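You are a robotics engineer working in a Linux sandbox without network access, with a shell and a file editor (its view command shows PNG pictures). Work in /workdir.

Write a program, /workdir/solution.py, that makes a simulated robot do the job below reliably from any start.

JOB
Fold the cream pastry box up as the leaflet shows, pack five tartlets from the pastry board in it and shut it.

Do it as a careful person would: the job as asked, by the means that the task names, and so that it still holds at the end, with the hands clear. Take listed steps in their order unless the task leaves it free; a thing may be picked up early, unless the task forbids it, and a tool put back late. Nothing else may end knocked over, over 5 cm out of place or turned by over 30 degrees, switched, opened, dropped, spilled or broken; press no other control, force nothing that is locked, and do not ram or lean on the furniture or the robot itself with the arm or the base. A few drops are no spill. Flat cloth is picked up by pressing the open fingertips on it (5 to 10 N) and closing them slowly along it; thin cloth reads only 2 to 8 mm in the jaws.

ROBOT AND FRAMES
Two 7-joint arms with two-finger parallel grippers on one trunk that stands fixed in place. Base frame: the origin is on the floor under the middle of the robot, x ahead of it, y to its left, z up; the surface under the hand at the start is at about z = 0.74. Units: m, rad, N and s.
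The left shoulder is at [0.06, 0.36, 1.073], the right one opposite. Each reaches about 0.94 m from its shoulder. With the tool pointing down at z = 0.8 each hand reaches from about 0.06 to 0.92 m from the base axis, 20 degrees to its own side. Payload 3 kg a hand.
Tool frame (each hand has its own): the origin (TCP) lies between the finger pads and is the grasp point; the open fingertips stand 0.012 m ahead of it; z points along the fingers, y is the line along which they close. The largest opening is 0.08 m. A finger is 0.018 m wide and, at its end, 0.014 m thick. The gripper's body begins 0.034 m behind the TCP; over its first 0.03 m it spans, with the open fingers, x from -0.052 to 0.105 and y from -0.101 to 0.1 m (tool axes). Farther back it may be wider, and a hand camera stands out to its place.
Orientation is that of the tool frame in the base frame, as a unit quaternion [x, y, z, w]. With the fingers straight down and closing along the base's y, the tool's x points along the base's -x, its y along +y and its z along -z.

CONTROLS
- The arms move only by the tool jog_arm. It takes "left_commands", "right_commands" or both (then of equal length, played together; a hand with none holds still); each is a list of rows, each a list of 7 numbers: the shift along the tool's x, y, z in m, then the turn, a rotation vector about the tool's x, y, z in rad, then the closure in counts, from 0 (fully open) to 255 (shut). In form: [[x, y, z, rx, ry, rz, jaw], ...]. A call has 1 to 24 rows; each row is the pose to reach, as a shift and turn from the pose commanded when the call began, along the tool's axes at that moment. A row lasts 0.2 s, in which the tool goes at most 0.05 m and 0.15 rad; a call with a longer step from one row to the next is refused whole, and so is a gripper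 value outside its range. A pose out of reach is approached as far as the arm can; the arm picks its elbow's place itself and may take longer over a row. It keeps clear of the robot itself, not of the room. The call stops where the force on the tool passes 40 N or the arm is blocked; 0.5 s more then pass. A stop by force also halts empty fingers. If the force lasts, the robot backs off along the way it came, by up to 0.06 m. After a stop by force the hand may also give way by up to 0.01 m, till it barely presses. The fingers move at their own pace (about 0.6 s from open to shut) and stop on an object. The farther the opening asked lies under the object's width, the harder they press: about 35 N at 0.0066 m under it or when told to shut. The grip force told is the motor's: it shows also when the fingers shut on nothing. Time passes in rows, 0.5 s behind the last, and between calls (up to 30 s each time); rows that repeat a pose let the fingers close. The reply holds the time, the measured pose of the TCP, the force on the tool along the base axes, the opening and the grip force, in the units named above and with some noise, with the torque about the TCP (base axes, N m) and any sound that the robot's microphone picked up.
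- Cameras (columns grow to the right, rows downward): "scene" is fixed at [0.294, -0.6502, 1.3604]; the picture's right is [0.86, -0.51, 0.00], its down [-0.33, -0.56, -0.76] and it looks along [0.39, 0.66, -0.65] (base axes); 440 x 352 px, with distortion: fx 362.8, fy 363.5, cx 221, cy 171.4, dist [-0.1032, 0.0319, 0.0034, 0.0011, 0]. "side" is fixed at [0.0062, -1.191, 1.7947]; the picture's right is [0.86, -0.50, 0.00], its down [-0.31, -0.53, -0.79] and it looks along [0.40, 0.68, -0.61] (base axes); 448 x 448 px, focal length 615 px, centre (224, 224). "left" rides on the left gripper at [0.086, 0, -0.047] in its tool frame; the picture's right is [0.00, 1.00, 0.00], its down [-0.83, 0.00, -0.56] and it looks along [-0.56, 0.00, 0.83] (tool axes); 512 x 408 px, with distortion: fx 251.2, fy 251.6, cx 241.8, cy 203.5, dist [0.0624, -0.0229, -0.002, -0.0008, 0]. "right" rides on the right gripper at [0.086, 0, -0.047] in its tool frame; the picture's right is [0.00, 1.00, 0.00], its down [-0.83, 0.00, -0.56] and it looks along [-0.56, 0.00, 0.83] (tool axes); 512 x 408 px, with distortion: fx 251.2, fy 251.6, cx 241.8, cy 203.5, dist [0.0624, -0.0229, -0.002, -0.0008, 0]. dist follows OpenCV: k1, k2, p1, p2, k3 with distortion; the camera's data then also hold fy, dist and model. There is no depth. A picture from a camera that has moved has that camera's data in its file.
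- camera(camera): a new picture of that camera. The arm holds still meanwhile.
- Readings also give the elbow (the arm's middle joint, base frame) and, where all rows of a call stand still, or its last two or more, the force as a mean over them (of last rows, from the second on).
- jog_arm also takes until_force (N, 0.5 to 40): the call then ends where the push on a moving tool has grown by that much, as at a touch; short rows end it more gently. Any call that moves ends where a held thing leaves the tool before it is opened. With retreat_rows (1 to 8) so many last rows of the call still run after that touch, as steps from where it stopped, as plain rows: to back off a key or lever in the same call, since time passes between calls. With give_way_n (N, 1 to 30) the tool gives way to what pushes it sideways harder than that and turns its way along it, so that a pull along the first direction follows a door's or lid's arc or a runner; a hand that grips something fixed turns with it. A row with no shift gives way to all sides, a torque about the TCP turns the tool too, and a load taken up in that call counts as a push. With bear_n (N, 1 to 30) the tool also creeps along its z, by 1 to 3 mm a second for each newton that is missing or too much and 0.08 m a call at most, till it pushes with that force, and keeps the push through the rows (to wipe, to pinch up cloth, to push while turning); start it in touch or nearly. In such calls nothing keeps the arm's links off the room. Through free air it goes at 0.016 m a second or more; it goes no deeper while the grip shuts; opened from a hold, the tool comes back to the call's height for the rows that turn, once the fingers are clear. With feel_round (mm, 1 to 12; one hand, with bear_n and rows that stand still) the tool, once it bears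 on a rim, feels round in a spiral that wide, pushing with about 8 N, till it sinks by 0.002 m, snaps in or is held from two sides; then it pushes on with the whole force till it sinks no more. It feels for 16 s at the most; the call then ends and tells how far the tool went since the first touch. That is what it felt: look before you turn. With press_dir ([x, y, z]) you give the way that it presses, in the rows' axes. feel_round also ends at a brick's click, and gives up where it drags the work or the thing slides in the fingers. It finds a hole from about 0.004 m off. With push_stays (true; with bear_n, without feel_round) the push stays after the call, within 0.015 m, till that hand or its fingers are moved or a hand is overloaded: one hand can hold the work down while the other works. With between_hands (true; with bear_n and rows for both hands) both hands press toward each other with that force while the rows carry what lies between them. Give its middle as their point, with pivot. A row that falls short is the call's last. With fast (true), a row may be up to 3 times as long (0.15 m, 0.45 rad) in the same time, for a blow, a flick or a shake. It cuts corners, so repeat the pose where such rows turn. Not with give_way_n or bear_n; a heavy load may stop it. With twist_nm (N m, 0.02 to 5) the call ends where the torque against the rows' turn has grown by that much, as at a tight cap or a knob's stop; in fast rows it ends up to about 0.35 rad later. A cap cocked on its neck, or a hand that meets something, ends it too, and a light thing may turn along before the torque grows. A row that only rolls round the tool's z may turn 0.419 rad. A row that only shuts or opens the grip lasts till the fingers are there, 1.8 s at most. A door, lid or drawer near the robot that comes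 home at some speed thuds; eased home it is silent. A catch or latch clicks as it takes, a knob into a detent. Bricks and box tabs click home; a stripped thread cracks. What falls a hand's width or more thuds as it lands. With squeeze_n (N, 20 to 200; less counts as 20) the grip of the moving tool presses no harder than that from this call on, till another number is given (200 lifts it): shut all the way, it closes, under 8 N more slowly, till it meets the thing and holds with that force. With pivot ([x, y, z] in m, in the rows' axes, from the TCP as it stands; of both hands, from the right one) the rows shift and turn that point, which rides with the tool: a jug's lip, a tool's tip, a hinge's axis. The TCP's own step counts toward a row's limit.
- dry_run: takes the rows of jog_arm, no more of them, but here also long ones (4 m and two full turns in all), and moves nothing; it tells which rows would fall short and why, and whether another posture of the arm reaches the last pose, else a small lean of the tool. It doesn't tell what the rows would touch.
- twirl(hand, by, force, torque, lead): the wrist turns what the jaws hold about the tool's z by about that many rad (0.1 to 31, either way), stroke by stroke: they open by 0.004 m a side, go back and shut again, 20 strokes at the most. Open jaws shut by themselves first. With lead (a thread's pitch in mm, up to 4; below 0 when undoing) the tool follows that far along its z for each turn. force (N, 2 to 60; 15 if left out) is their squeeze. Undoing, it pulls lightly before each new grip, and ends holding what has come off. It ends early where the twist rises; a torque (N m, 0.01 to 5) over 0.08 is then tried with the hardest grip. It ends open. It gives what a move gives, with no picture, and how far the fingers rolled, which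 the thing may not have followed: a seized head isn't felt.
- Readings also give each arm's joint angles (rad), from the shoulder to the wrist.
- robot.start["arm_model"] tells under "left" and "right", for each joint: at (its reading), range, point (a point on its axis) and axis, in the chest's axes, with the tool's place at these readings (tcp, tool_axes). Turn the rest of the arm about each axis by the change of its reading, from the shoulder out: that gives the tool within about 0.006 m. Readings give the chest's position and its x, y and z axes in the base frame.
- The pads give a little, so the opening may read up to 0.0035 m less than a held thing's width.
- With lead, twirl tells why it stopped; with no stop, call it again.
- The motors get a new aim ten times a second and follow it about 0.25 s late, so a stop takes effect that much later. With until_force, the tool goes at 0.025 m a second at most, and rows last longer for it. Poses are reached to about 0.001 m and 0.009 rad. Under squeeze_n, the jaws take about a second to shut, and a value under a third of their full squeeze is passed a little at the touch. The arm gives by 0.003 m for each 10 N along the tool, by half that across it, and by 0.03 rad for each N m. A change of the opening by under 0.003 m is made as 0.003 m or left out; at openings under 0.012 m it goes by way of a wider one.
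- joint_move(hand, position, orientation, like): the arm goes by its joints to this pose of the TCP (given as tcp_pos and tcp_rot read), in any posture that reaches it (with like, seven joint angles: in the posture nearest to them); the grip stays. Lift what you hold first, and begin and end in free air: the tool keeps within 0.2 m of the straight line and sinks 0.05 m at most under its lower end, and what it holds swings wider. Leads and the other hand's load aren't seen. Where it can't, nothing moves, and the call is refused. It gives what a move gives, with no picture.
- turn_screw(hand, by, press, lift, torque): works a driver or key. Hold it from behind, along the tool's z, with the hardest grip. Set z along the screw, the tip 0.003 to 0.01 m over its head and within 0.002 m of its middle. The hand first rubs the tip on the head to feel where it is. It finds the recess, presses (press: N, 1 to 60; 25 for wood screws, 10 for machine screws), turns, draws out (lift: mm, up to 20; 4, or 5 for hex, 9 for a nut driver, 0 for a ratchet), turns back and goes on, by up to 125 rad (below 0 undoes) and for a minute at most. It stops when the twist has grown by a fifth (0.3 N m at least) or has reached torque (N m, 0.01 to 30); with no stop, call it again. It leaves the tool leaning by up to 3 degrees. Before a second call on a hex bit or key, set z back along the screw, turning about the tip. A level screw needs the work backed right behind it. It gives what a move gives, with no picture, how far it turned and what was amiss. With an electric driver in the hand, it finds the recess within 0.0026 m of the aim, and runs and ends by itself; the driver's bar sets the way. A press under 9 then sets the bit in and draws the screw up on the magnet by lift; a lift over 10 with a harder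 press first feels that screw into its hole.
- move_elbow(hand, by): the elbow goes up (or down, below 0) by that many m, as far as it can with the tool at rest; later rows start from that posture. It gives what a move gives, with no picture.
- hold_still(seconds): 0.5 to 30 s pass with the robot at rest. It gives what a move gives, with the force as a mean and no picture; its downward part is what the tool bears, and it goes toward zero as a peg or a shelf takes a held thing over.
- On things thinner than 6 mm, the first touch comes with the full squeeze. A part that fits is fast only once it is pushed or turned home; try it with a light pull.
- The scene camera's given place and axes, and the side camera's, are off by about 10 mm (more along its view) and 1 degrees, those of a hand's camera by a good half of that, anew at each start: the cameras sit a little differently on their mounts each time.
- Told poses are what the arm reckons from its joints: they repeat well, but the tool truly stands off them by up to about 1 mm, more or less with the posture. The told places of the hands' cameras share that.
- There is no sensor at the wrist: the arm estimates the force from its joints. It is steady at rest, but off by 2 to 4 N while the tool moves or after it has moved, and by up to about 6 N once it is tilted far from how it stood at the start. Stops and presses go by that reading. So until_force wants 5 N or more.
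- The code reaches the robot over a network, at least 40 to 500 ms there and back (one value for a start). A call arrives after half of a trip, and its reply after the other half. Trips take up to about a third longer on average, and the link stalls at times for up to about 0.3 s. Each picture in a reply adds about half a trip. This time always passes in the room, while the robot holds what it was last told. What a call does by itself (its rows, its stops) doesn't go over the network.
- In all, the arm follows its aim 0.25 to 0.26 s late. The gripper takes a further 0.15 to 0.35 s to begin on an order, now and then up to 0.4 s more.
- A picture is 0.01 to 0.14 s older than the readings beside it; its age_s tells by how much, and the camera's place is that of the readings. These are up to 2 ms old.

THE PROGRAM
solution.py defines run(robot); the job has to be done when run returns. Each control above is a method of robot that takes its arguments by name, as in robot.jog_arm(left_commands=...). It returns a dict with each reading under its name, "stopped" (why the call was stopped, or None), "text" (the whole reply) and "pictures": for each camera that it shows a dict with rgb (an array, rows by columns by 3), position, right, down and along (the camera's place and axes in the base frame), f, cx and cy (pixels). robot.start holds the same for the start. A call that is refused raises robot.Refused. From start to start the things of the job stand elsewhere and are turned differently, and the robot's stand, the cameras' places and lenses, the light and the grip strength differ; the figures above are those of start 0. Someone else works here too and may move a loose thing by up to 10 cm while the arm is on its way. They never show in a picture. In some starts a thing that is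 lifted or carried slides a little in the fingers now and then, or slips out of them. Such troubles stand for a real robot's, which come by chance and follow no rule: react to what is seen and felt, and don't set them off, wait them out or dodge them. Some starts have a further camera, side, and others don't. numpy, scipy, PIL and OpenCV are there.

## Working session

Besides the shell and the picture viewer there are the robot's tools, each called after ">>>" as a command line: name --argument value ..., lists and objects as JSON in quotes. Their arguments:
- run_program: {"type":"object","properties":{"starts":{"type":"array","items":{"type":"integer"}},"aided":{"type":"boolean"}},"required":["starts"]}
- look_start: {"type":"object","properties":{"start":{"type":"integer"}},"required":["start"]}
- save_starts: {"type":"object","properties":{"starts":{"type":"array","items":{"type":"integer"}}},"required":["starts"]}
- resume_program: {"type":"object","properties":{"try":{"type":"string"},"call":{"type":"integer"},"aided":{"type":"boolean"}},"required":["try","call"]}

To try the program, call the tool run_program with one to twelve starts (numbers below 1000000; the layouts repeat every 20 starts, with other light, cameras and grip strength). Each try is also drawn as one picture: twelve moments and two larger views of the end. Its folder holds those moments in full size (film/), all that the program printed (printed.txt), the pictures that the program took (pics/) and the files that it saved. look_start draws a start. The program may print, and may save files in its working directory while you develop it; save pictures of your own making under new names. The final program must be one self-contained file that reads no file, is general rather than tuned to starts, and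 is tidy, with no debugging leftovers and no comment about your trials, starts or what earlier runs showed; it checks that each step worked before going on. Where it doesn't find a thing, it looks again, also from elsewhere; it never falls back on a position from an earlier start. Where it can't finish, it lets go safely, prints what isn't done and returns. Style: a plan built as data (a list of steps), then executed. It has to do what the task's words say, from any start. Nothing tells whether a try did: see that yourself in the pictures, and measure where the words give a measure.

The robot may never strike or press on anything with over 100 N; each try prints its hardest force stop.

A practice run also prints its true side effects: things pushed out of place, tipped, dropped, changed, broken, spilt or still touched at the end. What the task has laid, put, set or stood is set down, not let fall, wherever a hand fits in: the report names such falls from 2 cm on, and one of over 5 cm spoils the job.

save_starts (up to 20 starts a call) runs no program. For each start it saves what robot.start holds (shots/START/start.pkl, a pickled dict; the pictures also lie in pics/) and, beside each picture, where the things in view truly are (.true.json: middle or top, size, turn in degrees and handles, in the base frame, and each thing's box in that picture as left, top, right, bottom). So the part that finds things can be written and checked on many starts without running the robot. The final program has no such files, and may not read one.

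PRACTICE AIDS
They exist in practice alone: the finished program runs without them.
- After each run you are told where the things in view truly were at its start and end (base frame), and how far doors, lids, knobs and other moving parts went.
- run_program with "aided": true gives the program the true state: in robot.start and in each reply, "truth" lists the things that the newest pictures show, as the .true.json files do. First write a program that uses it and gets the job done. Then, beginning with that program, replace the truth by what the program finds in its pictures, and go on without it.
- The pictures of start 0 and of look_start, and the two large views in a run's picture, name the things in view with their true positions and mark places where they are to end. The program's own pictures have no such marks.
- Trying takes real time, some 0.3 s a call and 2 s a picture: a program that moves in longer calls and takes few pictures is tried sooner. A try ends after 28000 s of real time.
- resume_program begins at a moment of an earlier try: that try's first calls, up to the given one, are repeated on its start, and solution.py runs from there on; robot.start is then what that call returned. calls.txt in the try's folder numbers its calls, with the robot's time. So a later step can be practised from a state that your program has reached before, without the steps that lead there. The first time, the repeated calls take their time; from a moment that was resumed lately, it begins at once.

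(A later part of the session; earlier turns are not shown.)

```bash
cd /workdir; for s in 60 73 65; do echo "== $s"; grep '^PLAN' runs/064_start$s/log.txt | sed 's/PLAN //' | cut -c1-170; done
```

```text
== 60
move 1.5s 42.3/4.9!1 | 2.8s 42.3/5.2 | 4.0s 42.3/4.7 | 5.2s 42.3/4.8 |
move 1.4s 43.0/20.8 | 2.6s 44.4/0.9 | 3.8s 44.1/1.4 | 5.2s 44.1/1.5 |
move 1.4s 42.7/2.0!1 | 2.6s 42.7/2.1 | 3.9s 42.7/2.0 | 5.1s 42.7/2.3 |
move 1.4s 44.4/1.7 | 2.7s 44.1/1.6 | 3.9s 44.1/1.5 | 5.1s 44.1/1.4 |
move 1.4s 42.7/2.3!1 | 2.6s 42.7/2.7 | 3.8s 42.7/2.6 | 5.0s 42.7/2.4 |
move 1.5s 44.4/2.0 | 2.7s 44.1/1.2 | 3.9s 44.1/1.6 | 5.1s 44.1/1.6 |
move5 1.4s 42.3/5.2!2 | 2.6s 44.4/4.9 | 3.8s 44.8/1.4 | 5.0s 39.9/13.0 |
move5 1.9s 42.3/3.5!2 | 3.1s 43.4/6.4 | 4.3s 45.1/6.6 | 5.5s 44.4/1.2 |
move5 1.4s 38.8/11.8!2 | 2.6s 43.7/0.7 | 3.8s 44.4/1.6 | 5.1s 44.4/0.7 |
move5 1.5s 38.5/10.4!2 | 2.7s 44.1/1.1 | 3.9s 44.8/0.9 | 5.2s 39.2/1.5 |
move5 1.6s 38.5/10.6!4 | 2.9s 44.4/1.2 | 4.1s 44.4/1.6 | 5.3s 44.4/2.3 |
move5 1.5s 38.8/12.1!2 | 2.7s 44.4/1.9 | 3.9s 44.8/1.5 | 5.1s 43.7/0.2 |
42 1.5s 40.9/6.6!3 | 2.7s 40.9/6.2 | 3.9s 40.9/6.4 | 5.1s 40.9/7.0 |
42 1.8s 37.4/12.8!4 | 3.0s 42.0/1.3 | 4.3s 42.7/1.1 | 5.5s 42.3/1.7 |
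42 1.5s 40.6/3.5!3 | 2.8s 40.6/3.0 | 4.0s 40.6/3.0 | 5.2s 40.6/2.7 |
42 1.6s 40.9/3.3!3 | 2.8s 40.6/2.9 | 4.0s 40.6/3.2 | 5.2s 40.6/2.7 |
42 1.6s 36.7/10.1!3 | 2.8s 42.0/1.3 | 4.0s 42.3/1.3 | 5.2s 42.3/1.6 |
42 1.5s 37.1/11.9!2 | 2.7s 42.7/7.5 | 3.9s 36.0/9.2 | 5.2s 42.3/1.3 |
sq 1.9s 38.8/11.2!3 | 3.1s 44.4/2.0 | 4.3s 43.7/0.5 | 5.5s 44.4/1.5 |
sq 1.8s 42.7/3.2!2 | 3.0s 42.3/3.1 | 4.2s 42.3/3.0 | 5.4s 42.3/2.6 |
sq 1.8s 42.7/3.6!2 | 3.1s 42.7/3.2 | 4.3s 42.7/2.6 | 5.4s 42.7/3.0 |
sq 1.9s 42.7/3.7!2 | 3.1s 42.3/3.3 | 4.4s 42.3/3.2 | 5.6s 42.3/2.4 |
sq 1.6s 42.7/2.8!2 | 2.9s 42.3/3.0 | 4.0s 42.3/3.1 | 5.3s 42.3/2.5 |
sq 1.6s 42.3/4.2!2 | 2.8s 44.4/5.5 | 4.0s 44.8/1.2 | 5.2s 37.8/9.3 |
sqmove 1.5s 44.1/7.5 | 2.7s 42.7/4.5 | 3.9s 42.7/4.4 | 5.1s 42.7/4.4 |
sqmove 1.4s 44.4/5.9 | 2.7s 44.4/1.3 | 3.9s 44.8/1.8 | 5.1s 44.8/1.8 |
sqmove 1.4s 44.1/7.1 | 2.6s 45.1/1.5 | 3.9s 44.1/0.1 | 5.2s 44.4/2.0 |
sqmove 1.7s 39.2/11.8!1 | 2.9s 44.1/0.5 | 4.1s 44.4/0.5 | 5.3s 41.3/16.8 |
sqmove 1.6s 39.2/12.0!1 | 2.8s 44.4/1.8 | 4.0s 44.4/1.8 | 5.2s 44.4/1.8 |
sqmove 1.4s 44.8/9.8 | 2.6s 44.4/1.1 | 3.8s 43.4/1.0 | 5.1s 44.4/1.4 |
== 73
move 1.8s 38.2/14.6!1 | 3.3s 44.3/1.7 | 4.8s 44.3/1.4 | 6.4s 44.3/1.3 |
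move 1.8s 42.8/2.7!1 | 3.3s 42.8/2.2 | 4.8s 42.8/2.2 | 6.4s 42.8/2.2 |
move 1.7s 44.3/1.7 | 3.3s 43.9/1.8 | 4.9s 43.9/0.7 | 6.3s 43.9/0.7 |
move 1.7s 42.8/3.5!1 | 3.3s 42.5/2.5 | 4.7s 42.5/2.0 | 6.3s 42.5/2.3 |
move 1.7s 44.3/1.9 | 3.3s 43.9/1.8 | 4.8s 43.9/1.1 | 6.4s 43.9/2.0 |
move 1.9s 42.8/4.0!1 | 3.3s 42.5/2.8 | 4.8s 42.5/2.7 | 6.3s 42.5/2.7 |
move5 1.7s 37.1/11.2!2 | 3.2s 44.3/0.9 | 4.7s 44.3/1.2 | 6.1s 44.3/1.2 |
move5 1.8s 43.2/1.9!2 | 3.4s 43.2/1.5 | 4.9s 43.2/1.7 | 6.4s 43.2/1.4 |
move5 1.8s 43.6/1.0!3 | 3.3s 43.6/1.9 | 4.8s 43.6/1.6 | 6.3s 43.6/1.7 |
move5 1.8s 43.2/1.2!2 | 3.3s 43.6/1.2 | 4.7s 43.6/1.0 | 6.3s 43.6/1.3 |
move5 1.8s 43.2/1.2!3 | 3.3s 43.2/1.3 | 4.9s 43.2/1.2 | 6.4s 43.2/0.4 |
move5 1.9s 42.8/1.4!4 | 3.5s 43.2/1.8 | 5.0s 43.2/1.3 | 6.5s 43.2/1.5 |
42 1.6s 41.0/6.3!4 | 3.2s 40.7/5.9 | 4.7s 40.7/5.6 | 6.2s 40.7/5.3 |
42 1.7s 38.2/23.6!3 | 3.2s 41.8/1.2 | 4.7s 41.8/0.8 | 6.2s 41.8/1.1 |
42 2.0s 42.1/1.2!4 | 3.5s 42.1/0.9 | 5.0s 42.1/0.8 | 6.4s 42.1/1.2 |
42 1.8s 34.9/11.2!3 | 3.2s 41.8/28.9 | 4.7s 42.1/0.6 | 6.2s 42.1/0.3 |
42 2.6s 40.3/1.3 | 4.0s 40.3/1.5 | 5.5s 40.3/1.7 | 7.0s 40.3/1.8 |
42 2.5s 42.5/0.2 | 4.0s 42.5/0.9 | 5.5s 42.5/0.2 | 7.0s 42.5/0.7 |
sq 3.0s 44.3/2.6 | 4.5s 44.3/2.3 | 6.0s 44.3/2.8 | 7.5s 44.3/2.8 |
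sq 3.0s 44.3/2.6 | 4.6s 44.3/1.7 | 6.0s 44.3/2.4 | 7.5s 44.3/2.7 |
sq 3.2s 44.3/1.9 | 4.6s 44.3/2.1 | 6.2s 44.3/2.5 | 7.6s 44.3/2.6 |
sq 2.7s 43.9/2.5!4 | 4.2s 43.9/2.1 | 5.7s 43.9/2.3 | 7.3s 43.9/2.5 |
sq 2.5s 43.9/2.3!3 | 4.0s 43.9/2.8 | 5.5s 43.9/2.4 | 6.9s 43.9/2.5 |
sq 2.3s 43.6/2.1!2 | 3.9s 43.6/1.6 | 5.4s 43.6/2.2 | 6.9s 43.6/2.4 |
sqmove 1.7s 47.5/14.1 | 3.3s 43.9/1.3 | 4.8s 43.9/0.7 | 6.2s 43.9/0.8 |
sqmove 1.7s 45.7/12.0 | 3.2s 42.8/1.6 | 4.7s 42.8/1.3 | 6.2s 42.8/1.4 |
sqmove 1.7s 45.7/11.5 | 3.2s 42.8/1.5 | 4.7s 42.8/1.9 | 6.2s 42.8/1.9 |
sqmove 1.7s 46.1/14.0 | 3.3s 42.8/2.1 | 4.8s 42.8/1.7 | 6.3s 42.8/1.6 |
sqmove 1.7s 44.3/6.1 | 3.3s 42.8/1.5 | 4.8s 42.8/2.0 | 6.4s 42.8/1.2 |
sqmove 1.8s 46.4/0.5 | 3.2s 42.8/1.6 | 4.7s 42.8/1.3 | 6.3s 42.8/1.8 |
== 65
move 1.7s 45.1/2.3 | 3.2s 44.8/1.9 | 4.6s 44.8/1.3 | 6.0s 44.8/1.9 |
move 1.6s 44.9/2.7 | 3.0s 44.8/2.5 | 4.3s 44.7/2.7 | 5.7s 44.7/2.3 |
move 1.6s 44.8/2.9 | 3.0s 44.5/2.0 | 4.3s 44.5/1.9 | 5.7s 44.5/2.1 |
move 1.5s 45.0/3.1 | 2.9s 44.4/2.4 | 4.3s 44.4/2.0 | 5.7s 44.4/2.2 |
move 1.6s 44.6/3.1 | 3.0s 44.3/1.8 | 4.4s 44.3/1.4 | 5.7s 44.3/1.7 |
move 1.6s 44.5/2.3 | 3.0s 44.1/1.9 | 4.3s 44.1/2.0 | 5.7s 44.1/1.6 |
move5 2.3s 44.4/1.8 | 3.7s 44.3/2.4 | 5.3s 44.3/1.9 | 6.6s 44.5/2.2 |
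move5 2.2s 39.4/11.4!5 | 3.6s 42.5/17.6 | 5.0s 44.5/0.8 | 6.3s 44.5/1.1 |
move5 2.6s 44.1/1.8 | 3.9s 44.1/1.3 | 5.3s 44.3/1.4 | 6.7s 44.1/1.4 |
move5 3.1s 44.2/1.1!5 | 4.6s 44.2/1.1 | 5.9s 44.2/1.1 | 7.4s 44.2/1.0 |
move5 2.1s 44.5/0.9!5 | 3.5s 44.4/0.9 | 4.9s 44.4/1.5 | 6.3s 44.4/1.2 |
move5 2.1s 43.8/1.2!5 | 3.5s 43.7/1.1 | 4.8s 43.7/1.7 | 6.2s 43.7/1.9 |
42 2.4s 43.1/3.1 | 3.8s 43.1/3.4 | 5.1s 43.1/3.0 | 6.5s 43.0/2.3 |
42 2.8s 43.0/2.6 | 4.1s 42.9/3.0 | 5.5s 42.9/2.9 | 6.9s 42.9/3.2 |
42 2.3s 42.8/3.4 | 3.7s 42.8/3.6 | 5.1s 42.7/3.4 | 6.4s 42.7/3.4 |
42 2.3s 43.1/3.1 | 3.7s 43.0/2.8 | 5.1s 43.0/2.8 | 6.5s 43.0/2.6 |
42 2.6s 41.2/19.8!5 | 3.9s 42.7/6.2 | 5.3s 43.0/0.8 | 6.8s 42.5/1.3 |
42 2.2s 42.2/1.2 | 3.6s 42.2/1.8 | 4.9s 42.2/2.0 | 6.4s 42.2/1.6 |
sq 2.6s 43.7/1.6!5 | 4.0s 44.0/2.3 | 5.4s 44.0/1.9 | 6.8s 44.0/2.2 |
sq 2.3s 44.8/2.0 | 3.7s 44.7/1.4 | 5.1s 44.7/1.9 | 6.5s 44.7/1.2 |
sq 2.3s 44.5/1.7 | 3.6s 44.5/1.6 | 5.0s 44.5/1.3 | 6.4s 44.5/1.8 |
sq 2.3s 44.4/2.0 | 3.7s 44.4/2.1 | 5.1s 44.4/1.9 | 6.5s 44.4/1.4 |
sq 1.9s 39.3/10.8!5 | 3.2s 44.6/0.8 | 4.5s 44.6/1.2 | 6.0s 44.6/1.1 |
sq 2.3s 44.3/1.1 | 3.8s 44.2/1.7 | 5.3s 44.2/1.6 | 6.6s 44.2/1.4 |
sqmove 1.5s 45.3/2.0 | 3.0s 44.2/1.7 | 4.4s 44.2/2.1 | 5.7s 44.2/2.1 |
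sqmove 1.6s 45.3/2.2 | 3.0s 39.7/11.5 | 4.3s 44.3/1.2 | 5.7s 44.3/1.5 |
sqmove 1.6s 44.6/1.8 | 3.0s 44.3/1.7 | 4.4s 44.3/1.2 | 5.8s 44.3/1.6 |
sqmove 1.6s 44.6/2.8 | 2.9s 44.0/1.0 | 4.2s 44.0/1.6 | 5.6s 44.0/1.0 |
sqmove 1.7s 44.4/2.1 | 3.1s 44.0/2.0 | 4.4s 44.0/1.3 | 5.8s 44.0/1.4 |
sqmove 1.6s 44.2/1.9 | 3.0s 44.0/1.5 | 4.4s 43.9/1.5 | 5.8s 44.0/1.4 |
```

```bash
cd /workdir && awk '/^== 21/,/^== 26/' runs/061_start60/log.txt | cut -c1-190 | head -90
```

```text
== 21 pack tartlet 1 (after call 278)
#279 598s count_packed:1 l r |
  look d=(-0.5 -0.4 -0.2) s=0.88/307 WT=86/94 IW=94/85
  tartlets in [] out 0 of 5 err
#281 602s reach_tartlet:3 l |
  tartlets in [] out 5 of 5 err [1 1 0] [-1 -2  0] [ 1 -1  0] [1 1 0] [-1  0  0]
#283 606s reach_tartlet:17 l |
  tartlets in [] out 4 of 5 err [0 0 0] [-2  2  0] [-1  0  0] [0 0 0]
#285 608s reach_tartlet:17 l e[ 0.7  0.9 -1.3] |
  tartlets in [] out 2 of 5 err [0 1 0] [-6  2  0]
#287 609s fetch_tartlet:3 l |
#288 610s fetch_tartlet:4 l g42.3/4.7 | stopped in row 3 (left hand): the held thing left the tool; the commanded pose is now the measured one
#289 612s fetch_tartlet:4 l g42.3/4.5 |
#290 614s fetch_tartlet:6 l g42.3/3.7 |
#291 618s fetch_tartlet:8 l g42.3/5.0 |
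#292 620s pack:15 l g42.3/4.4 |
  look d=(-0.2 -1.2 0.2) s=0.81/260 WT=86/94 IW=94/85
#294 623s pack:20 l g42.3/4.0 |
#295 626s pack:22 l |
#296 627s count_packed:1 l r |
  look d=(-0.3 -0.5 -0.2) s=0.88/306 WT=86/94 IW=94/85
  tartlets in [[43, 40]] out 0 of 5 err [-1  0  0]
-- 21 ok attempts=1 
== 22 pack tartlet 2 (after call 297)
#298 631s reach_tartlet:3 l |
  tartlets in [[42, 36]] out 4 of 5 err [0 5 0] [ 1 -1  0] [-1 -1  0] [1 0 0] [-1  0  0]
#300 635s reach_tartlet:17 l |
  tartlets in [] out 3 of 5 err [-2  1  0] [-1  0  0] [-1  1  0]
#302 637s reach_tartlet:17 l |
  tartlets in [] out 2 of 5 err [0 0 0] [-4  2  0]
#304 638s fetch_tartlet:3 l |
#305 640s fetch_tartlet:4 l g39.5/12.6 | stopped in row 2 (left hand): the held thing left the tool; the commanded pose is now the measured one
#306 642s fetch_tartlet:4 l g42.3/19.4 |
#307 644s fetch_tartlet:6 l |
!! pack tartlet 2: the tartlet is not in the fingers
#308 646s let_go:2 still |
#309 647s let_go:11 l g44.4/1.5 r |
#310 649s let_go:11 l g44.4/1.0 r |
#311 652s let_go:11 l g44.4/1.3 r |
#312 655s count_packed:1 l e[-1.3  0.7 -1. ] r |
  look d=(-0.5 -0.6 -0.3) s=0.87/302 WT=86/94 IW=94/85
  tartlets in [[44, 40]] out 0 of 5 err [-1  0  0]
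#314 659s reach_tartlet:3 l e[-0.8  2.3 -0.5] |
  tartlets in [[45, 39]] out 4 of 5 err [-2  1  0] [ 1 -2  0] [-1 -2  0] [-1 -1  0] [ 1 -2  0]
#316 663s reach_tartlet:17 l |
  tartlets in [] out 4 of 5 err [-2  0  0] [-2  2  0] [-1  0  0] [2 1 0]
#318 665s reach_tartlet:17 l |
  tartlets in [] out 1 of 5 err [0 0 0]
#320 667s fetch_tartlet:3 l |
#321 668s fetch_tartlet:4 l g38.8/11.1 | stopped in row 4 (left hand): the held thing left the tool; the commanded pose is now the measured one
#322 671s fetch_tartlet:4 l g44.4/1.2 |
#323 672s fetch_tartlet:6 l g44.1/1.4 |
#324 675s fetch_tartlet:8 l |
!! pack tartlet 2: the tartlet is not in the fingers
#325 677s let_go:2 still |
#326 678s let_go:11 l r |
#327 680s let_go:11 l r |
#328 682s let_go:11 l r |
#329 684s count_packed:1 l r |
  look d=(-0.6 -0.3 -0.2) s=0.88/307 WT=86/94 IW=94/85
  tartlets in [[44, 40]] out 0 of 5 err [-1  0  0]
#331 688s reach_tartlet:3 l e[ 0.4 -1.2  0.8] |
  tartlets in [[44, 36]] out 4 of 5 err [-1  4  0] [-1  1  0] [2 0 0] [-1  1  0] [1 2 0]
#333 692s reach_tartlet:17 l |
  tartlets in [] out 4 of 5 err [-2  1  0] [-4  0  0] [-1  1  0] [2 1 0]
#335 694s reach_tartlet:17 l |
  tartlets in [] out 2 of 5 err [0 0 0] [4 5 0]
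#337 696s fetch_tartlet:3 l |
#338 697s fetch_tartlet:4 l g43.0/3.6 | stopped in row 3 (left hand): the held thing left the tool; the commanded pose is now the measured one
#339 699s fetch_tartlet:4 l g42.7/3.1 |
#340 700s fetch_tartlet:6 l g42.7/3.4 |
#341 704s fetch_tartlet:8 l g42.7/3.0 |
#342 706s pack:15 l g42.7/2.7 |
  look d=(-0.7 -0.4 -0.5) s=0.78/253 WT=86/94 IW=94/85
#344 709s pack:20 l g42.7/3.3 |
#345 712s pack:22 l |
#346 713s count_packed:1 l r |
  look d=(-0.4 -0.5 -0.4) s=0.87/301 WT=86/94 IW=94/85
  tartlets in [[-43, 42], [44, 40]] out 0 of 5 err [0 1 0] [-1  1  0]
-- 22 ok attempts=3 
== 23 pack tartlet 3 (after call 347)
#348 717s reach_tartlet:3 l |
  tartlets in [[42, 36], [-43, 39]] out 3 of 5 err [0 4 0] [1 3 0] [-1 -1  0] [-1  0  0] [ 1 -2  0]
#350 720s reach_tartlet:17 l |
  tartlets in [] out 3 of 5 err [-1  0  0] [-2  0  0] [-1  0  0]
#352 722s reach_tartlet:17 l |
  tartlets in [] out 2 of 5 err [-1 -2  0] [3 1 0]
#354 724s fetch_tartlet:3 l |
#355 726s fetch_tartlet:4 l g39.2/12.5 | stopped in row 4 (left hand): the held thing left the tool; the commanded pose is now the measured one
#356 727s fetch_tartlet:4 l g44.1/1.2 |
```

```bash
cd /workdir && awk '/^== 21/,/^== 26/' runs/061_start60/log.txt | cut -c1-190 | sed -n 91,150p | grep -v 'tartlets in \[\]'; ls runs/061_start60/pics | sed -n '1,3p;$p'; ls runs/061_start60/pics | wc -l; ls runs/063_start60/pics | head -20
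```

```text
#357 728s fetch_tartlet:6 l g44.1/1.6 |
#358 732s fetch_tartlet:8 l g44.1/1.3 |
#359 733s pack:15 l g44.1/1.9 |
  look d=(0.0 -1.0 -0.3) s=0.81/288 WT=86/94 IW=94/85
#361 736s pack:20 l g44.1/1.2 |
#362 739s pack:22 l |
#363 740s count_packed:1 l r |
  look d=(-0.6 -0.8 -0.3) s=0.88/303 WT=86/94 IW=94/85
  tartlets in [[44, 40], [-42, 42], [42, -33]] out 0 of 5 err [-1  0  0] [0 1 0] [1 0 0]
-- 23 ok attempts=1 
== 24 pack tartlet 4 (after call 364)
#365 744s reach_tartlet:3 l |
  tartlets in [[43, 36], [-42, 38]] out 2 of 5 err [0 5 0] [0 5 0] [-1 -1  0] [-1  1  0]
#367 748s reach_tartlet:17 l |
#369 750s reach_tartlet:17 l |
#371 752s fetch_tartlet:3 l |
#372 753s fetch_tartlet:4 l g42.3/4.8 | stopped in row 2 (left hand): the held thing left the tool; the commanded pose is now the measured one
#373 755s fetch_tartlet:4 l g44.4/1.3 |
#374 757s fetch_tartlet:6 l g42.7/2.4 |
#375 761s fetch_tartlet:8 l g42.7/2.4 |
#376 763s pack:15 l g42.7/2.5 |(586 -140 172)
  look d=(0.2 -0.9 0.1) s=0.79/286 WT=86/94 IW=94/85
#378 767s pack:20 l e[-0.3  0.2  2.5] g42.7/3.0 |(575 -198 159)
#379 770s pack:22 l |(574 -198 159)
#380 772s count_packed:1 l r |(575 -198 159)
  look d=(0.6 0.3 -0.3) s=0.81/187 WT=86/94 IW=94/85
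  tartlets in [[46, 37], [-42, 39], [46, -36]] out 1 of 5 err [-2  2  0] [1 0 0] [0 1 0] [-1  1  0]
!! pack tartlet 4: the tartlet is not in the box
#382 774s let_go:2 still |
#383 776s let_go:11 l r |
#384 778s let_go:11 l r |
#385 780s let_go:11 l r |
#386 782s take_wall:1 l | BW=7
#387 785s take_wall:2 l g2.8/25.0 |(574 -198 159)
#388 786s carry_tray:7 l g2.8/25.2 |(573 -198 159 t1)
#389 788s carry_tray:9 l g2.8/25.2 |(581 -85 180)
#390 792s leave_wall:2 l |(582 -86 179)
#391 793s carry_tray:11 l r |(582 -85 179)
  look d=(-0.3 -0.7 0.4) s=0.79/531 WT=86/94 IW=94/85
#394 797s count_packed:1 l r |(582 -85 180)
  look d=(-0.4 -0.4 -0.2) s=0.83/260 WT=86/94 IW=94/85
  tartlets in [[45, 37], [-41, 38], [45, -35]] out 0 of 5 err [0 0 0] [0 0 0] [ 2 -1  0]
#396 801s reach_tartlet:3 l |(583 -86 179)
  tartlets in [[46, 35], [-42, 36], [48, -33]] out 2 of 5 err [-1  2  0] [1 3 0] [-1 -2  0] [-1 -1  0] [-1  5  0]
#398 805s reach_tartlet:17 l |(582 -85 179)
  tartlets in [[-43, 36]] out 2 of 5 err [2 2 0] [-2  2  0] [-13 -31 -12]
#400 807s reach_tartlet:17 l e[-0.1  0.4 18.1] |(582 -87 180) lid=7 stops so far: 1, the hardest at 40 N stopped in row 3 (left hand): the force on the tool passed its limit at 40 N (the rea
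!! pack tartlet 4: stopped in row 3 (left hand): the force on the tool passed its limit at 40 N (the readings are from after the stop); the commanded pose is now the measured one
#401 809s let_go:2 still | stops so far: 1, the hardest at 40 N
#402 810s let_go:11 l r | stops so far: 1, the hardest at 40 N
#403 812s let_go:11 l r |(581 -87 180) stops so far: 1, the hardest at 40 N
#404 814s let_go:11 l r | stops so far: 1, the hardest at 40 N
#405 817s count_packed:1 l r | stops so far: 1, the hardest at 40 N
  look d=(-0.2 -1.1 -0.3) s=0.83/260 WT=86/94 IW=94/86
  tartlets in [[45, 38], [-41, 39], [46, -35]] out 0 of 5 err [-1  0  0] [0 1 0] [1 0 0]
#407 821s reach_tartlet:3 l | stops so far: 1, the hardest at 40 N
  tartlets in [[44, 33], [-40, 34]] out 2 of 5 err [0 5 0] [-1  6  0] [-1  2  0] [-3  8  0]
#409 824s reach_tartlet:17 l |(582 -87 180) stops so far: 1, the hardest at 40 N
000_left.json
000_left.png
000_right.json
499_left.png
214
000_left.json
000_left.png
000_right.json
000_right.png
000_scene.json
000_scene.png
000_side.json
000_side.png
012_left.json
012_left.png
013_scene.json
013_scene.png
054_left.json
054_left.png
055_scene.json
055_scene.png
068_left.json
068_left.png
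069_scene.json
069_scene.png
```

```bash
cd /workdir && python3 -c "
import cv2, numpy as np
ims=[cv2.imread(f) for f in ('runs/063_start60/pics/012_left.png','runs/063_start73/pics/012_left.png','runs/063_start65/pics/012_left.png')]
cv2.imwrite('tmp/held.png', np.hstack(ims))
"; cat src/d_table.py | sed -n 1,30p
```

```text
# ---------------------------------------------------------------------------
# Seeing the table's edge, the pastry board and the tartlets
# ---------------------------------------------------------------------------

BOARD = (160, 250, 12)
TARTLET_RADIUS, TARTLET_HEIGHT = 25, 18


def from_above(view, colour, xs, ys, height):
    """A colour as it would lie on a level plane, by x and y; NaN where the view doesn't show it."""
    pixels = view.pixels(np.dstack([*np.meshgrid(xs, ys, indexing='ij'), np.full((len(xs), len(ys)), height)]))
    values = view.read(view.colour(*colour), pixels)
    return np.where(view.read(np.float32(view.clear), pixels) > 0.99, values, np.nan)


def find_table_edge(view, table):
    """x of the table's near edge, where the grey floor gives way to wood."""
    xs = np.arange(300, 640, 2)
    warmth = from_above(view, WARM, xs, np.arange(-480, 200, 4), table)
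    rise = np.nan_to_num(warmth[10:] - warmth[:-10])
    rises = np.clip(rise / 0.1, -1, 1).mean(1)
    if rises.max() < 0.3:
        raise Failed("the table's edge is not to be seen")
    return float(xs[5:-5][rises > 0.85 * rises.max()].mean())


def pastry_from_above(view, xs, ys, height):
    """From 0 to 1, how much the colour on a level plane is that of pastry: golden, and not in deep shadow."""[ WARN:0@0.020] global loadsave.cpp:275 findDecoder imread_('runs/063_start65/pics/012_left.png'): can't open/read file: check file path/integrity
Traceback (most recent call last):
  File "<string>", line 4, in <module>
    cv2.imwrite('tmp/held.png', np.hstack(ims))
                                ~~~~~~~~~^^^^^
ValueError: all the input arrays must have same number of dimensions, but the array at index 0 has 3 dimension(s) and the array at index 2 has 1 dimension(s)
```

View /workdir/tmp/held.png

```text
The path /workdir/tmp/held.png does not exist. Please provide a valid path.
```

```bash
cd /workdir && python3 -c "
import cv2, numpy as np, glob
ims=[cv2.imread(sorted(glob.glob(f'runs/063_start{s}/pics/*_left.png'))[1]) for s in (60,73,65)]
cv2.imwrite('tmp/held.png', np.hstack(ims))
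"; cat src/d_table.py | sed -n 30,36p; sed -n '/^def hand_balls/,/^def [a-gi-z]/p' src/c_see.py; sed -n '/^class View/,/^def /p' src/c_see.py
```

```text
    """From 0 to 1, how much the colour on a level plane is that of pastry: golden, and not in deep shadow."""
    golden, light = (from_above(view, colour, xs, ys, height) for colour in (GOLDEN, LIGHT))
    lit = cv2.dilate(np.nan_to_num(light - np.nanmedian(light), nan=-1), np.ones((7, 7)))
    return np.clip((golden - np.nanmedian(golden) - 0.25) / 0.5, 0, 1) * np.clip((lit + 0.5) / 0.3, 0, 1)


def find_tartlets(view, level):
def hand_balls(place, axes, gap, elbow=None):
    """Balls that cover a hand's fingers; with the elbow's place, also its body and forearm."""
    balls = [((0, s * (gap / 2 + y), z), r) for s in (1, -1)
             for y, z, r in ((8, 5, 16), (10, -6, 17), (16, -17, 18), (20, -28, 19), (20, -38, 20))]
    if elbow is None:
        return [(place + axes @ p, r) for p, r in balls]
    balls += [((0, y, -65), 42) for y in (-70, -35, 0, 35, 70)]
    balls += [((-35, 0, -58), 28), ((88, 0, -64), 24), ((55, 0, -80), 16), ((0, 0, -130), 58), ((0, 0, -200), 62)]
    wrist = place - 230 * axes[:, 2]
    return [(place + axes @ p, r) for p, r in balls] + [(p, 85) for p in np.linspace(wrist, elbow, 6)]


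def family(names):
class View:
    """One picture, freed of distortion. Balls (centre, radius) cover the robot's own parts in it.

    brink is x and z of the table's near edge: the floor beyond it may be paler or darker than the card.
    """

    def __init__(self, picture, mount, balls=(), brink=None):
        self.mount = mount
        self.told_place = 1000 * np.array(picture['position'])
        self.told_axes = np.column_stack([picture['right'], picture['down'], picture['along']])
        self.focal = np.array([picture['f'], picture.get('fy', picture['f'])])
        self.centre = np.array([picture['cx'], picture['cy']])
        lens = np.block([[np.diag(self.focal), self.centre[:, None]], [Z]])
        self.size = np.array(picture['rgb'].shape[1::-1])
        u, v = cv2.initUndistortRectifyMap(lens, np.array(picture.get('dist', [0.0] * 5), float), None, lens,
                                           self.size.tolist(), cv2.CV_32FC1)
        self.rgb = cv2.remap(np.float32(picture['rgb']), u, v, cv2.INTER_CUBIC, borderMode=cv2.BORDER_REPLICATE)
        self.clear = (np.minimum(u, v) > 3) & (u < self.size[0] - 4) & (v < self.size[1] - 4)
        rays = self.rays(np.dstack(np.meshgrid(*map(np.arange, self.size)))).astype(np.float32)
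        for middle, radius in balls:
            offset = np.float32(middle - self.place)
            self.clear &= rays @ offset < np.sqrt(max(offset @ offset - radius ** 2, 0))
        self.floor = np.zeros(self.clear.shape, np.float32)
        if brink:
            self.floor += rays[..., 0] * (self.place[2] - brink[1]) < rays[..., 2] * (self.place[0] - brink[0])
        paleness = cv2.GaussianBlur(self.colour(*PALE), (0, 0), 0.7)
        self.slope = np.dstack([cv2.Scharr(paleness, -1, 1, 0), cv2.Scharr(paleness, -1, 0, 1)]) / 32
        self.slope *= self.clear[..., None]

    @property
    def place(self):
        return self.told_place + self.told_axes @ self.mount.error[:3]

    @property
    def axes(self):
        return self.told_axes @ Rotation.from_rotvec(self.mount.error[3:], degrees=True).as_matrix()

    def colour(self, weights, floor):
        return np.log(np.maximum(self.rgb, 0) + floor) @ np.float32(weights)

    def pixels(self, points):
        seen = (points - self.place) @ self.axes
        return seen[..., :2] / np.maximum(seen[..., 2:], 1) * self.focal + self.centre

    def rays(self, pixels):
        flat = (pixels - self.centre) / self.focal
        rays = np.concatenate([flat, np.ones_like(flat[..., :1])], -1) @ self.axes.T
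        return rays / np.linalg.norm(rays, axis=-1, keepdims=True)

    def ground(self, pixels, height):
        """Where these pixels lie on a level plane."""
        rays = self.rays(np.asarray(pixels, float))
        return self.place + rays * (height - self.place[2]) / np.minimum(rays[..., 2:], -1e-3)

    def read(self, image, pixels):
        pixels = np.float32(pixels).reshape(len(pixels), -1, 2)
        return cv2.remap(image, pixels[..., 0], pixels[..., 1], cv2.INTER_LINEAR)

    def shows(self, pixels):
        u, v = np.clip(np.rint(pixels), 0, self.size - 1).astype(int).T
        return self.clear[v, u]

    def steps(self, pixels, normals, offsets):
        """Strength of the edges that rise along the normals, at these offsets from the pixels."""
        slope = self.read(self.slope, pixels[:, None] + offsets[:, None] * normals[:, None])
        across = (slope * normals[:, None]).sum(-1)
        across = np.maximum(across, -across * self.read(self.floor, pixels))
        return across * np.clip(5 * across / (np.linalg.norm(slope, axis=-1) + 1e-6) - 3.7, 0, 1)

    def answers(self, spread):
        """For each direction, how well an edge within spread pixels beats chance."""
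        maps, length = [], np.linalg.norm(self.slope, axis=-1) + 1e-6
        disc = cv2.getStructuringElement(cv2.MORPH_ELLIPSE, (2 * spread + 1,) * 2)
        for angle in np.arange(BINS) * 360 / BINS:
            across = self.slope @ np.float32([cos(angle), sin(angle)])
            across = np.maximum(across, -across * self.floor)
            near = cv2.dilate(np.clip(across / EDGE, 0, 1) * (across > 0.92 * length), disc)
            near = cv2.GaussianBlur(near, (0, 0), spread / 2)
            maps.append((near - 0.2 - 0.5 * cv2.blur(near, (45, 45))) * self.clear)
        return np.array(maps)


class Edges:
    """The box's edges that a view should show. Each rises from dark to pale along its normal."""

    def __init__(self, view, box, panels=NAMES):
        rots, shifts = box.panels()
        eyes = np.einsum('nji,nj->ni', rots, view.place - shifts)
        folds = np.abs([90, *box.folds.values()])
        marks = MARKS[(folds[MARKS[:, 5].astype(int)] > 50) & np.isin(MARKS[:, 0], [NAMES.index(p) for p in panels])]
        panel = marks[:, 0].astype(int)
        face = np.outer(np.sign(eyes[panel, 2]), Z)
        middle, out = (np.column_stack([marks[:, i:i + 2], 0 * panel]) for i in (1, 3))
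        sight = eyes[panel] - middle
        sight /= np.linalg.norm(sight, axis=1)[:, None]
        strip = ((sight * out).sum(1) > 0.45) & (marks[:, 5] == 0)
        rim = (np.abs(sight[:, 2]) > 0.08) & (((sight * out).sum(1) < 0) | (marks[:, 5] == 0))
        self.view, self.box = view, box
        self.panel = np.r_[panel[rim], panel[strip]]
        self.local = np.r_[(middle + face * CARD / 2)[rim], (middle - face * CARD / 2)[strip]]
        self.weight = np.r_[np.where(marks[rim, 5] == 0, 1, 0.5), np.full(strip.sum(), 0.5)]
        along, pale = np.cross(np.r_[out[rim], out[strip]], Z), np.r_[-out[rim], -face[strip]]
        points = self.points()
        pixels = view.pixels(points)
        along, pale = (view.pixels(points + np.einsum('nij,nj->ni', rots[self.panel], d)) - pixels
                       for d in (along, pale))
        normal = along[:, ::-1] * (1, -1) / (np.linalg.norm(along, axis=1)[:, None] + 1e-9)
        self.normal = normal * np.sign((normal * pale).sum(1))[:, None]
        self.weight *= np.clip(np.linalg.norm(along, axis=1) * 2, 0, 1)
        self.keep(~self.hidden(points, rots, shifts, eyes))

    def keep(self, which):
        self.panel, self.local, self.weight, self.normal = (
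            a[which] for a in (self.panel, self.local, self.weight, self.normal))
        return self

    def hidden(self, points, rots, shifts, eyes):
        hidden = np.zeros(len(points), bool)
        for panel, (corners, _, normals) in enumerate(SHAPES):
            local, eye = (points - shifts[panel]) @ rots[panel], eyes[panel]
            share = (np.sign(eye[2]) * CARD / 2 - local[:, 2]) / (eye[2] - local[:, 2] + 1e-9)
            hit = (local + share[:, None] * (eye - local))[:, :2]
            inside = (hit @ normals.T - (corners * normals).sum(1) < 0.3).all(1)
            hidden |= inside & (share > 1e-3) & (share < 1) & (self.panel != panel)
        return hidden

    def points(self):
        rots, shifts = self.box.panels()
        return np.einsum('nij,nj->ni', rots[self.panel], self.local) + shifts[self.panel]

    def pixels(self):
        return self.view.pixels(self.points())

    def in_view(self):
        return self.keep(self.view.shows(self.pixels()))

    def support(self):
        """How much of these edges the picture shows within a pixel or so, and how much there is."""
        if not len(self.in_view().panel):
            return 0.0, 0.0
        steps = self.view.steps(self.pixels(), self.normal, np.array([-1, 0, 1])).max(1)
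        return float(np.minimum(steps / EDGE, 1) @ self.weight), float(self.weight.sum())

    def lock_on(self, radius):
        """Pairs each edge point with the picture's edge across it."""
        self.target = np.zeros((0, 2))
        if not len(self.in_view().panel):
            return self
        offsets, pixels = np.arange(-radius, radius + 0.1, 0.25), self.pixels()
        steps = self.view.steps(pixels, self.normal, offsets)
        peak = (steps >= np.roll(steps, 1, 1)) & (steps >= np.roll(steps, -1, 1)) & (np.abs(offsets) < radius)
        merit = peak * np.tanh(steps / EDGE) * np.exp(-0.7 * (offsets / radius) ** 2)
        found = merit.max(1) > 0.2
        self.target = (pixels + offsets[merit.argmax(1), None] * self.normal)[found]
        self.weight = self.weight * merit.max(1)
        return self.keep(found)

    def misses(self):
        return ((self.pixels() - self.target) * self.normal).sum(1)


def search(views, box, reach, swing, step, panels=NAMES):
```

View /workdir/tmp/held.png

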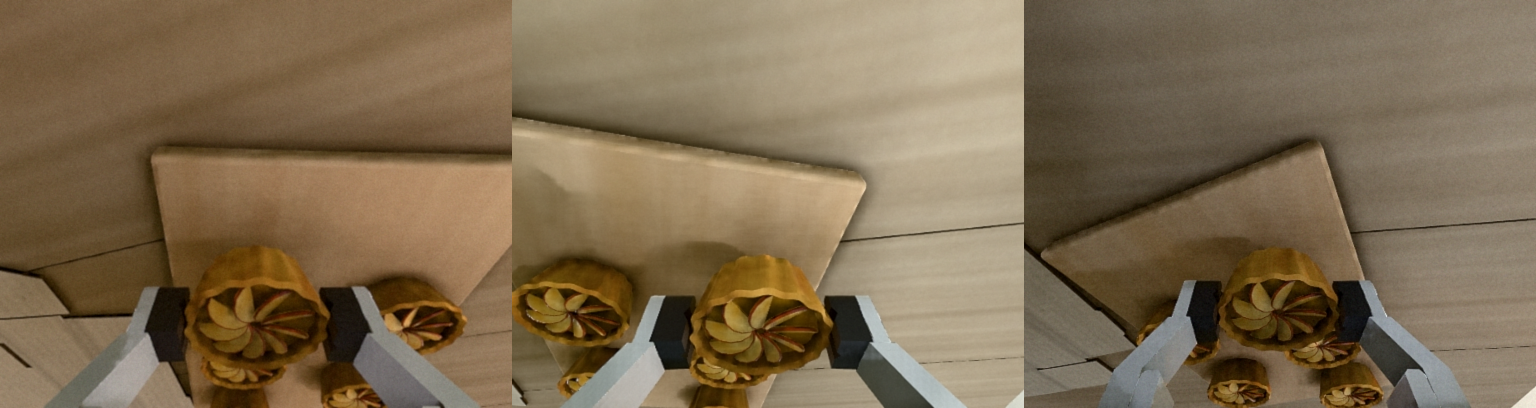

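```bash
cd /workdir && for r in runs/059_start{42,49,56} runs/060_start72 runs/061_start{63,65,67,70,71,73,74}; do echo "$(basename $r): $(grep -A1 -E 'pack:15' $r/log.txt | grep look | sed -E 's/ +look d=(\([^)]*\)) s=([0-9.]+).*/\1\2/' | tr '\n' ' ')"; done; grep -n -A8 'def distance' src/b_box.py; sed -n '/^def locate/,$p' src/c_see.py
```

```text
059_start42: (0.6 -0.2 0.0)0.76 (0.5 0.1 0.1)0.79 (1.2 0.2 0.0)0.82 (1.2 0.5 0.0)0.77 (0.9 0.2 -0.0)0.76 
059_start49: (-1.0 -1.3 -0.3)0.76 (-1.3 -3.2 0.1)0.73 (-0.6 -2.3 0.0)0.78 (-0.5 -1.7 -0.1)0.78 (-1.0 -1.3 0.0)0.74 
059_start56: (0.7 0.2 0.2)0.74 (0.4 0.6 0.3)0.75 (0.5 0.5 0.2)0.77 (-0.2 0.1 0.2)0.74 (0.8 0.5 0.5)0.73 
060_start72: (0.6 0.4 0.4)0.81 (1.0 0.5 0.6)0.85 (1.4 0.4 0.8)0.86 (1.3 0.5 0.7)0.82 (1.2 -0.3 0.8)0.83 
061_start63: (-0.1 0.5 0.1)0.77 (-0.4 0.2 0.1)0.77 (-0.2 0.5 0.1)0.83 (-0.5 0.7 -0.0)0.77 (-0.1 -0.3 0.1)0.78 
061_start65: (2.0 0.8 0.6)0.77 (1.5 0.9 0.6)0.80 (1.6 -0.2 0.8)0.80 (2.3 1.3 0.7)0.81 (2.4 0.7 0.7)0.79 
061_start67: (0.1 1.1 0.1)0.82 (-0.1 1.7 -0.1)0.81 (-0.2 1.5 0.1)0.83 (0.3 0.8 0.3)0.76 (0.0 1.1 0.1)0.77 
061_start70: (0.1 -0.1 0.2)0.80 (0.3 0.2 0.2)0.82 (0.0 -0.1 0.2)0.83 (0.1 -0.3 0.2)0.81 (0.1 -0.1 0.2)0.80 
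061_start71: (1.4 -0.4 0.5)0.79 (1.7 0.1 0.5)0.78 (1.5 0.2 0.5)0.82 (1.8 0.6 0.6)0.82 (2.0 0.5 0.5)0.78 
061_start73: (0.5 0.7 -0.1)0.73 (0.3 0.6 0.0)0.75 (0.8 0.8 -0.0)0.79 (1.0 0.9 0.3)0.74 (0.6 0.5 0.0)0.73 
061_start74: (-0.7 0.6 -0.4)0.61 (-2.9 -8.7 -0.4)0.60 (-0.6 -6.6 0.1)0.60 (-2.3 -7.2 -0.5)0.61 (-1.0 -7.1 0.0)0.58 
81:    def distance(self, other):
82-        """Roughly how far the rim stands from that of the other box."""
83-        return norm(self.origin - other.origin) + 2.5 * abs(wrap(self.yaw - other.yaw))
84-
85-    def panels(self):
86-        """Turn and shift that carry each panel from the flat blank to its place."""
87-        placed = {'base': (self.axes, self.origin + Z * CARD / 2)}
88-        for name, (parent, axis, outline) in list(PANELS.items())[1:]:
89-            (rot, shift), fold, hinge = placed[parent], turn(axis, self.folds[name]), np.array([*outline[0], 0])
def locate(views, guess, changed=(), reach=110, swing=25):
    """The box as the views show it, near guess; the creases in changed may have sprung back or stand at any angle."""
    steady = [name for name in NAMES if name not in family(changed)]
    guesses, boxes = [guess], []
    if len(changed) > 1:
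        guesses.append(guess.copy())
        guesses[1].folds.update({name: SPRING * guess.folds[name] for name in changed})
    for guess in guesses:
        places = [search(views, box, 15, 5, 3, steady) for box in (guess, search(views, guess, reach, swing, 9, steady))]
        for box in places:
            refine(views, box, loose(box), steady)
        boxes.append(fit_folds(views, max(places, key=lambda box: merit(views, box, steady)), changed))
    return max(boxes, key=lambda box: merit(views, box))


def shown(views, box):
    found, expected = support(views, box)
    return found > 0.45 * expected and found > 40


def adjust_mounts(views, box):
    """Fits the cameras' mounts to several views of the flat blank. Tells whether all of them then agree."""
    edges = [Edges(view, locate([view], box, reach=27, swing=5)).lock_on(3) for view in views]
    slack = loose(box) + [(mount, i, 3 if i < 3 else 0.3) for mount in {view.mount for view in views} for i in range(6)]
    for sighting in edges:
        sighting.box = box
    for scale in (50, 10):
        solve(edges, slack, scale)
    refine(views, box, slack)
    return all(np.median(np.abs(Edges(view, box).lock_on(4).misses())) < 0.8 and shown([view], box) for view in views)
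```

```bash
cd /workdir && cat v20.py | head -30; ls runs/061_start60/pics | grep -E '^(39[4-9]|40[0-9]|41).*png' | tr '\n' ' '; python3 v20.py runs/061_start60 397 399 408 410 2>&1 | tail -8
```

```text
exec(open('vt.py').read())
R=records(sys.argv[1]); ims=[]
for n in map(int,sys.argv[2:]):
    v=view_of(R[n]); im=np.clip(v.rgb,0,255).astype(np.uint8); im[~v.clear]//=2
    for t in R[n]['tarts']:
        for a in range(0,360,15): cv2.circle(im,tuple(np.rint(v.pixels(np.array(t)+9*Z+25*heading(a))).astype(int).tolist()),1,(0,255,0),-1)
    F=find_tartlets(v,752); print(n,v.place,F)
    ims.append(im)
sheet(ims)
397_left.png 399_left.png 401_left.png 403_left.png 410_right.png 415_left.png 417_left.png 419_left.png Traceback (most recent call last):
  File "/workdir/v20.py", line 2, in <module>
    R=records(sys.argv[1]); ims=[]
  File "<string>", line 42, in records
FileNotFoundError: [Errno 2] No such file or directory: 'runs/runs/061_start60/views.txt'
```

```bash
cd /workdir && python3 v20.py 061_start60 397 399 408 410 2>&1 | tail -8 | cut -c1-250; grep -n -A6 'def sheet' vt.py
```

```text
397 [ 582.9   235.08 1117.32] [array([ 537.77, -110.68,  752.  ]), array([ 622.86, -112.45,  752.  ]), array([715.57, 163.  , 752.  ]), array([638.47,  26.97, 752.  ]), array([536., -44., 752.])]
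399 [569.47  57.7  901.73] [array([633.31,  20.31, 752.  ]), array([ 621.31, -110.19,  752.  ]), array([692.9, 127.1, 752. ])]
408 [ 688.98  395.68 1117.84] [array([716.3, 166. , 752. ]), array([ 540.69, -105.69,  752.  ]), array([639.5,  35.5, 752. ]), array([ 623., -107.,  752.])]
410 [566.61  60.04 901.61] [array([633.  ,  20.33, 752.  ]), array([ 620.45, -112.55,  752.  ]), array([691.57, 130.86, 752.  ])]
37:def sheet(ims,cols=2,fn='tmp/a.png'):
38-    while len(ims)%cols: ims=ims+[ims[0]*0]
39-    cv2.imwrite(fn,np.vstack([np.hstack(ims[i:i+cols]) for i in range(0,len(ims),cols)])[...,::-1])
40-def diff(a,b): return np.array([a.x-b.x,a.y-b.y,wrap(a.yaw-b.yaw)])
41-def records(run):
42-    R=[json.loads(l) for l in open(f'runs/{run}/views.txt')]
43-    F=[f for f in sorted(glob.glob(f'runs/{run}/pics/*.png'),key=lambda f:int(f.split('/')[-1].split('_')[0])) if '/000_' not in f][-len(R):]
```

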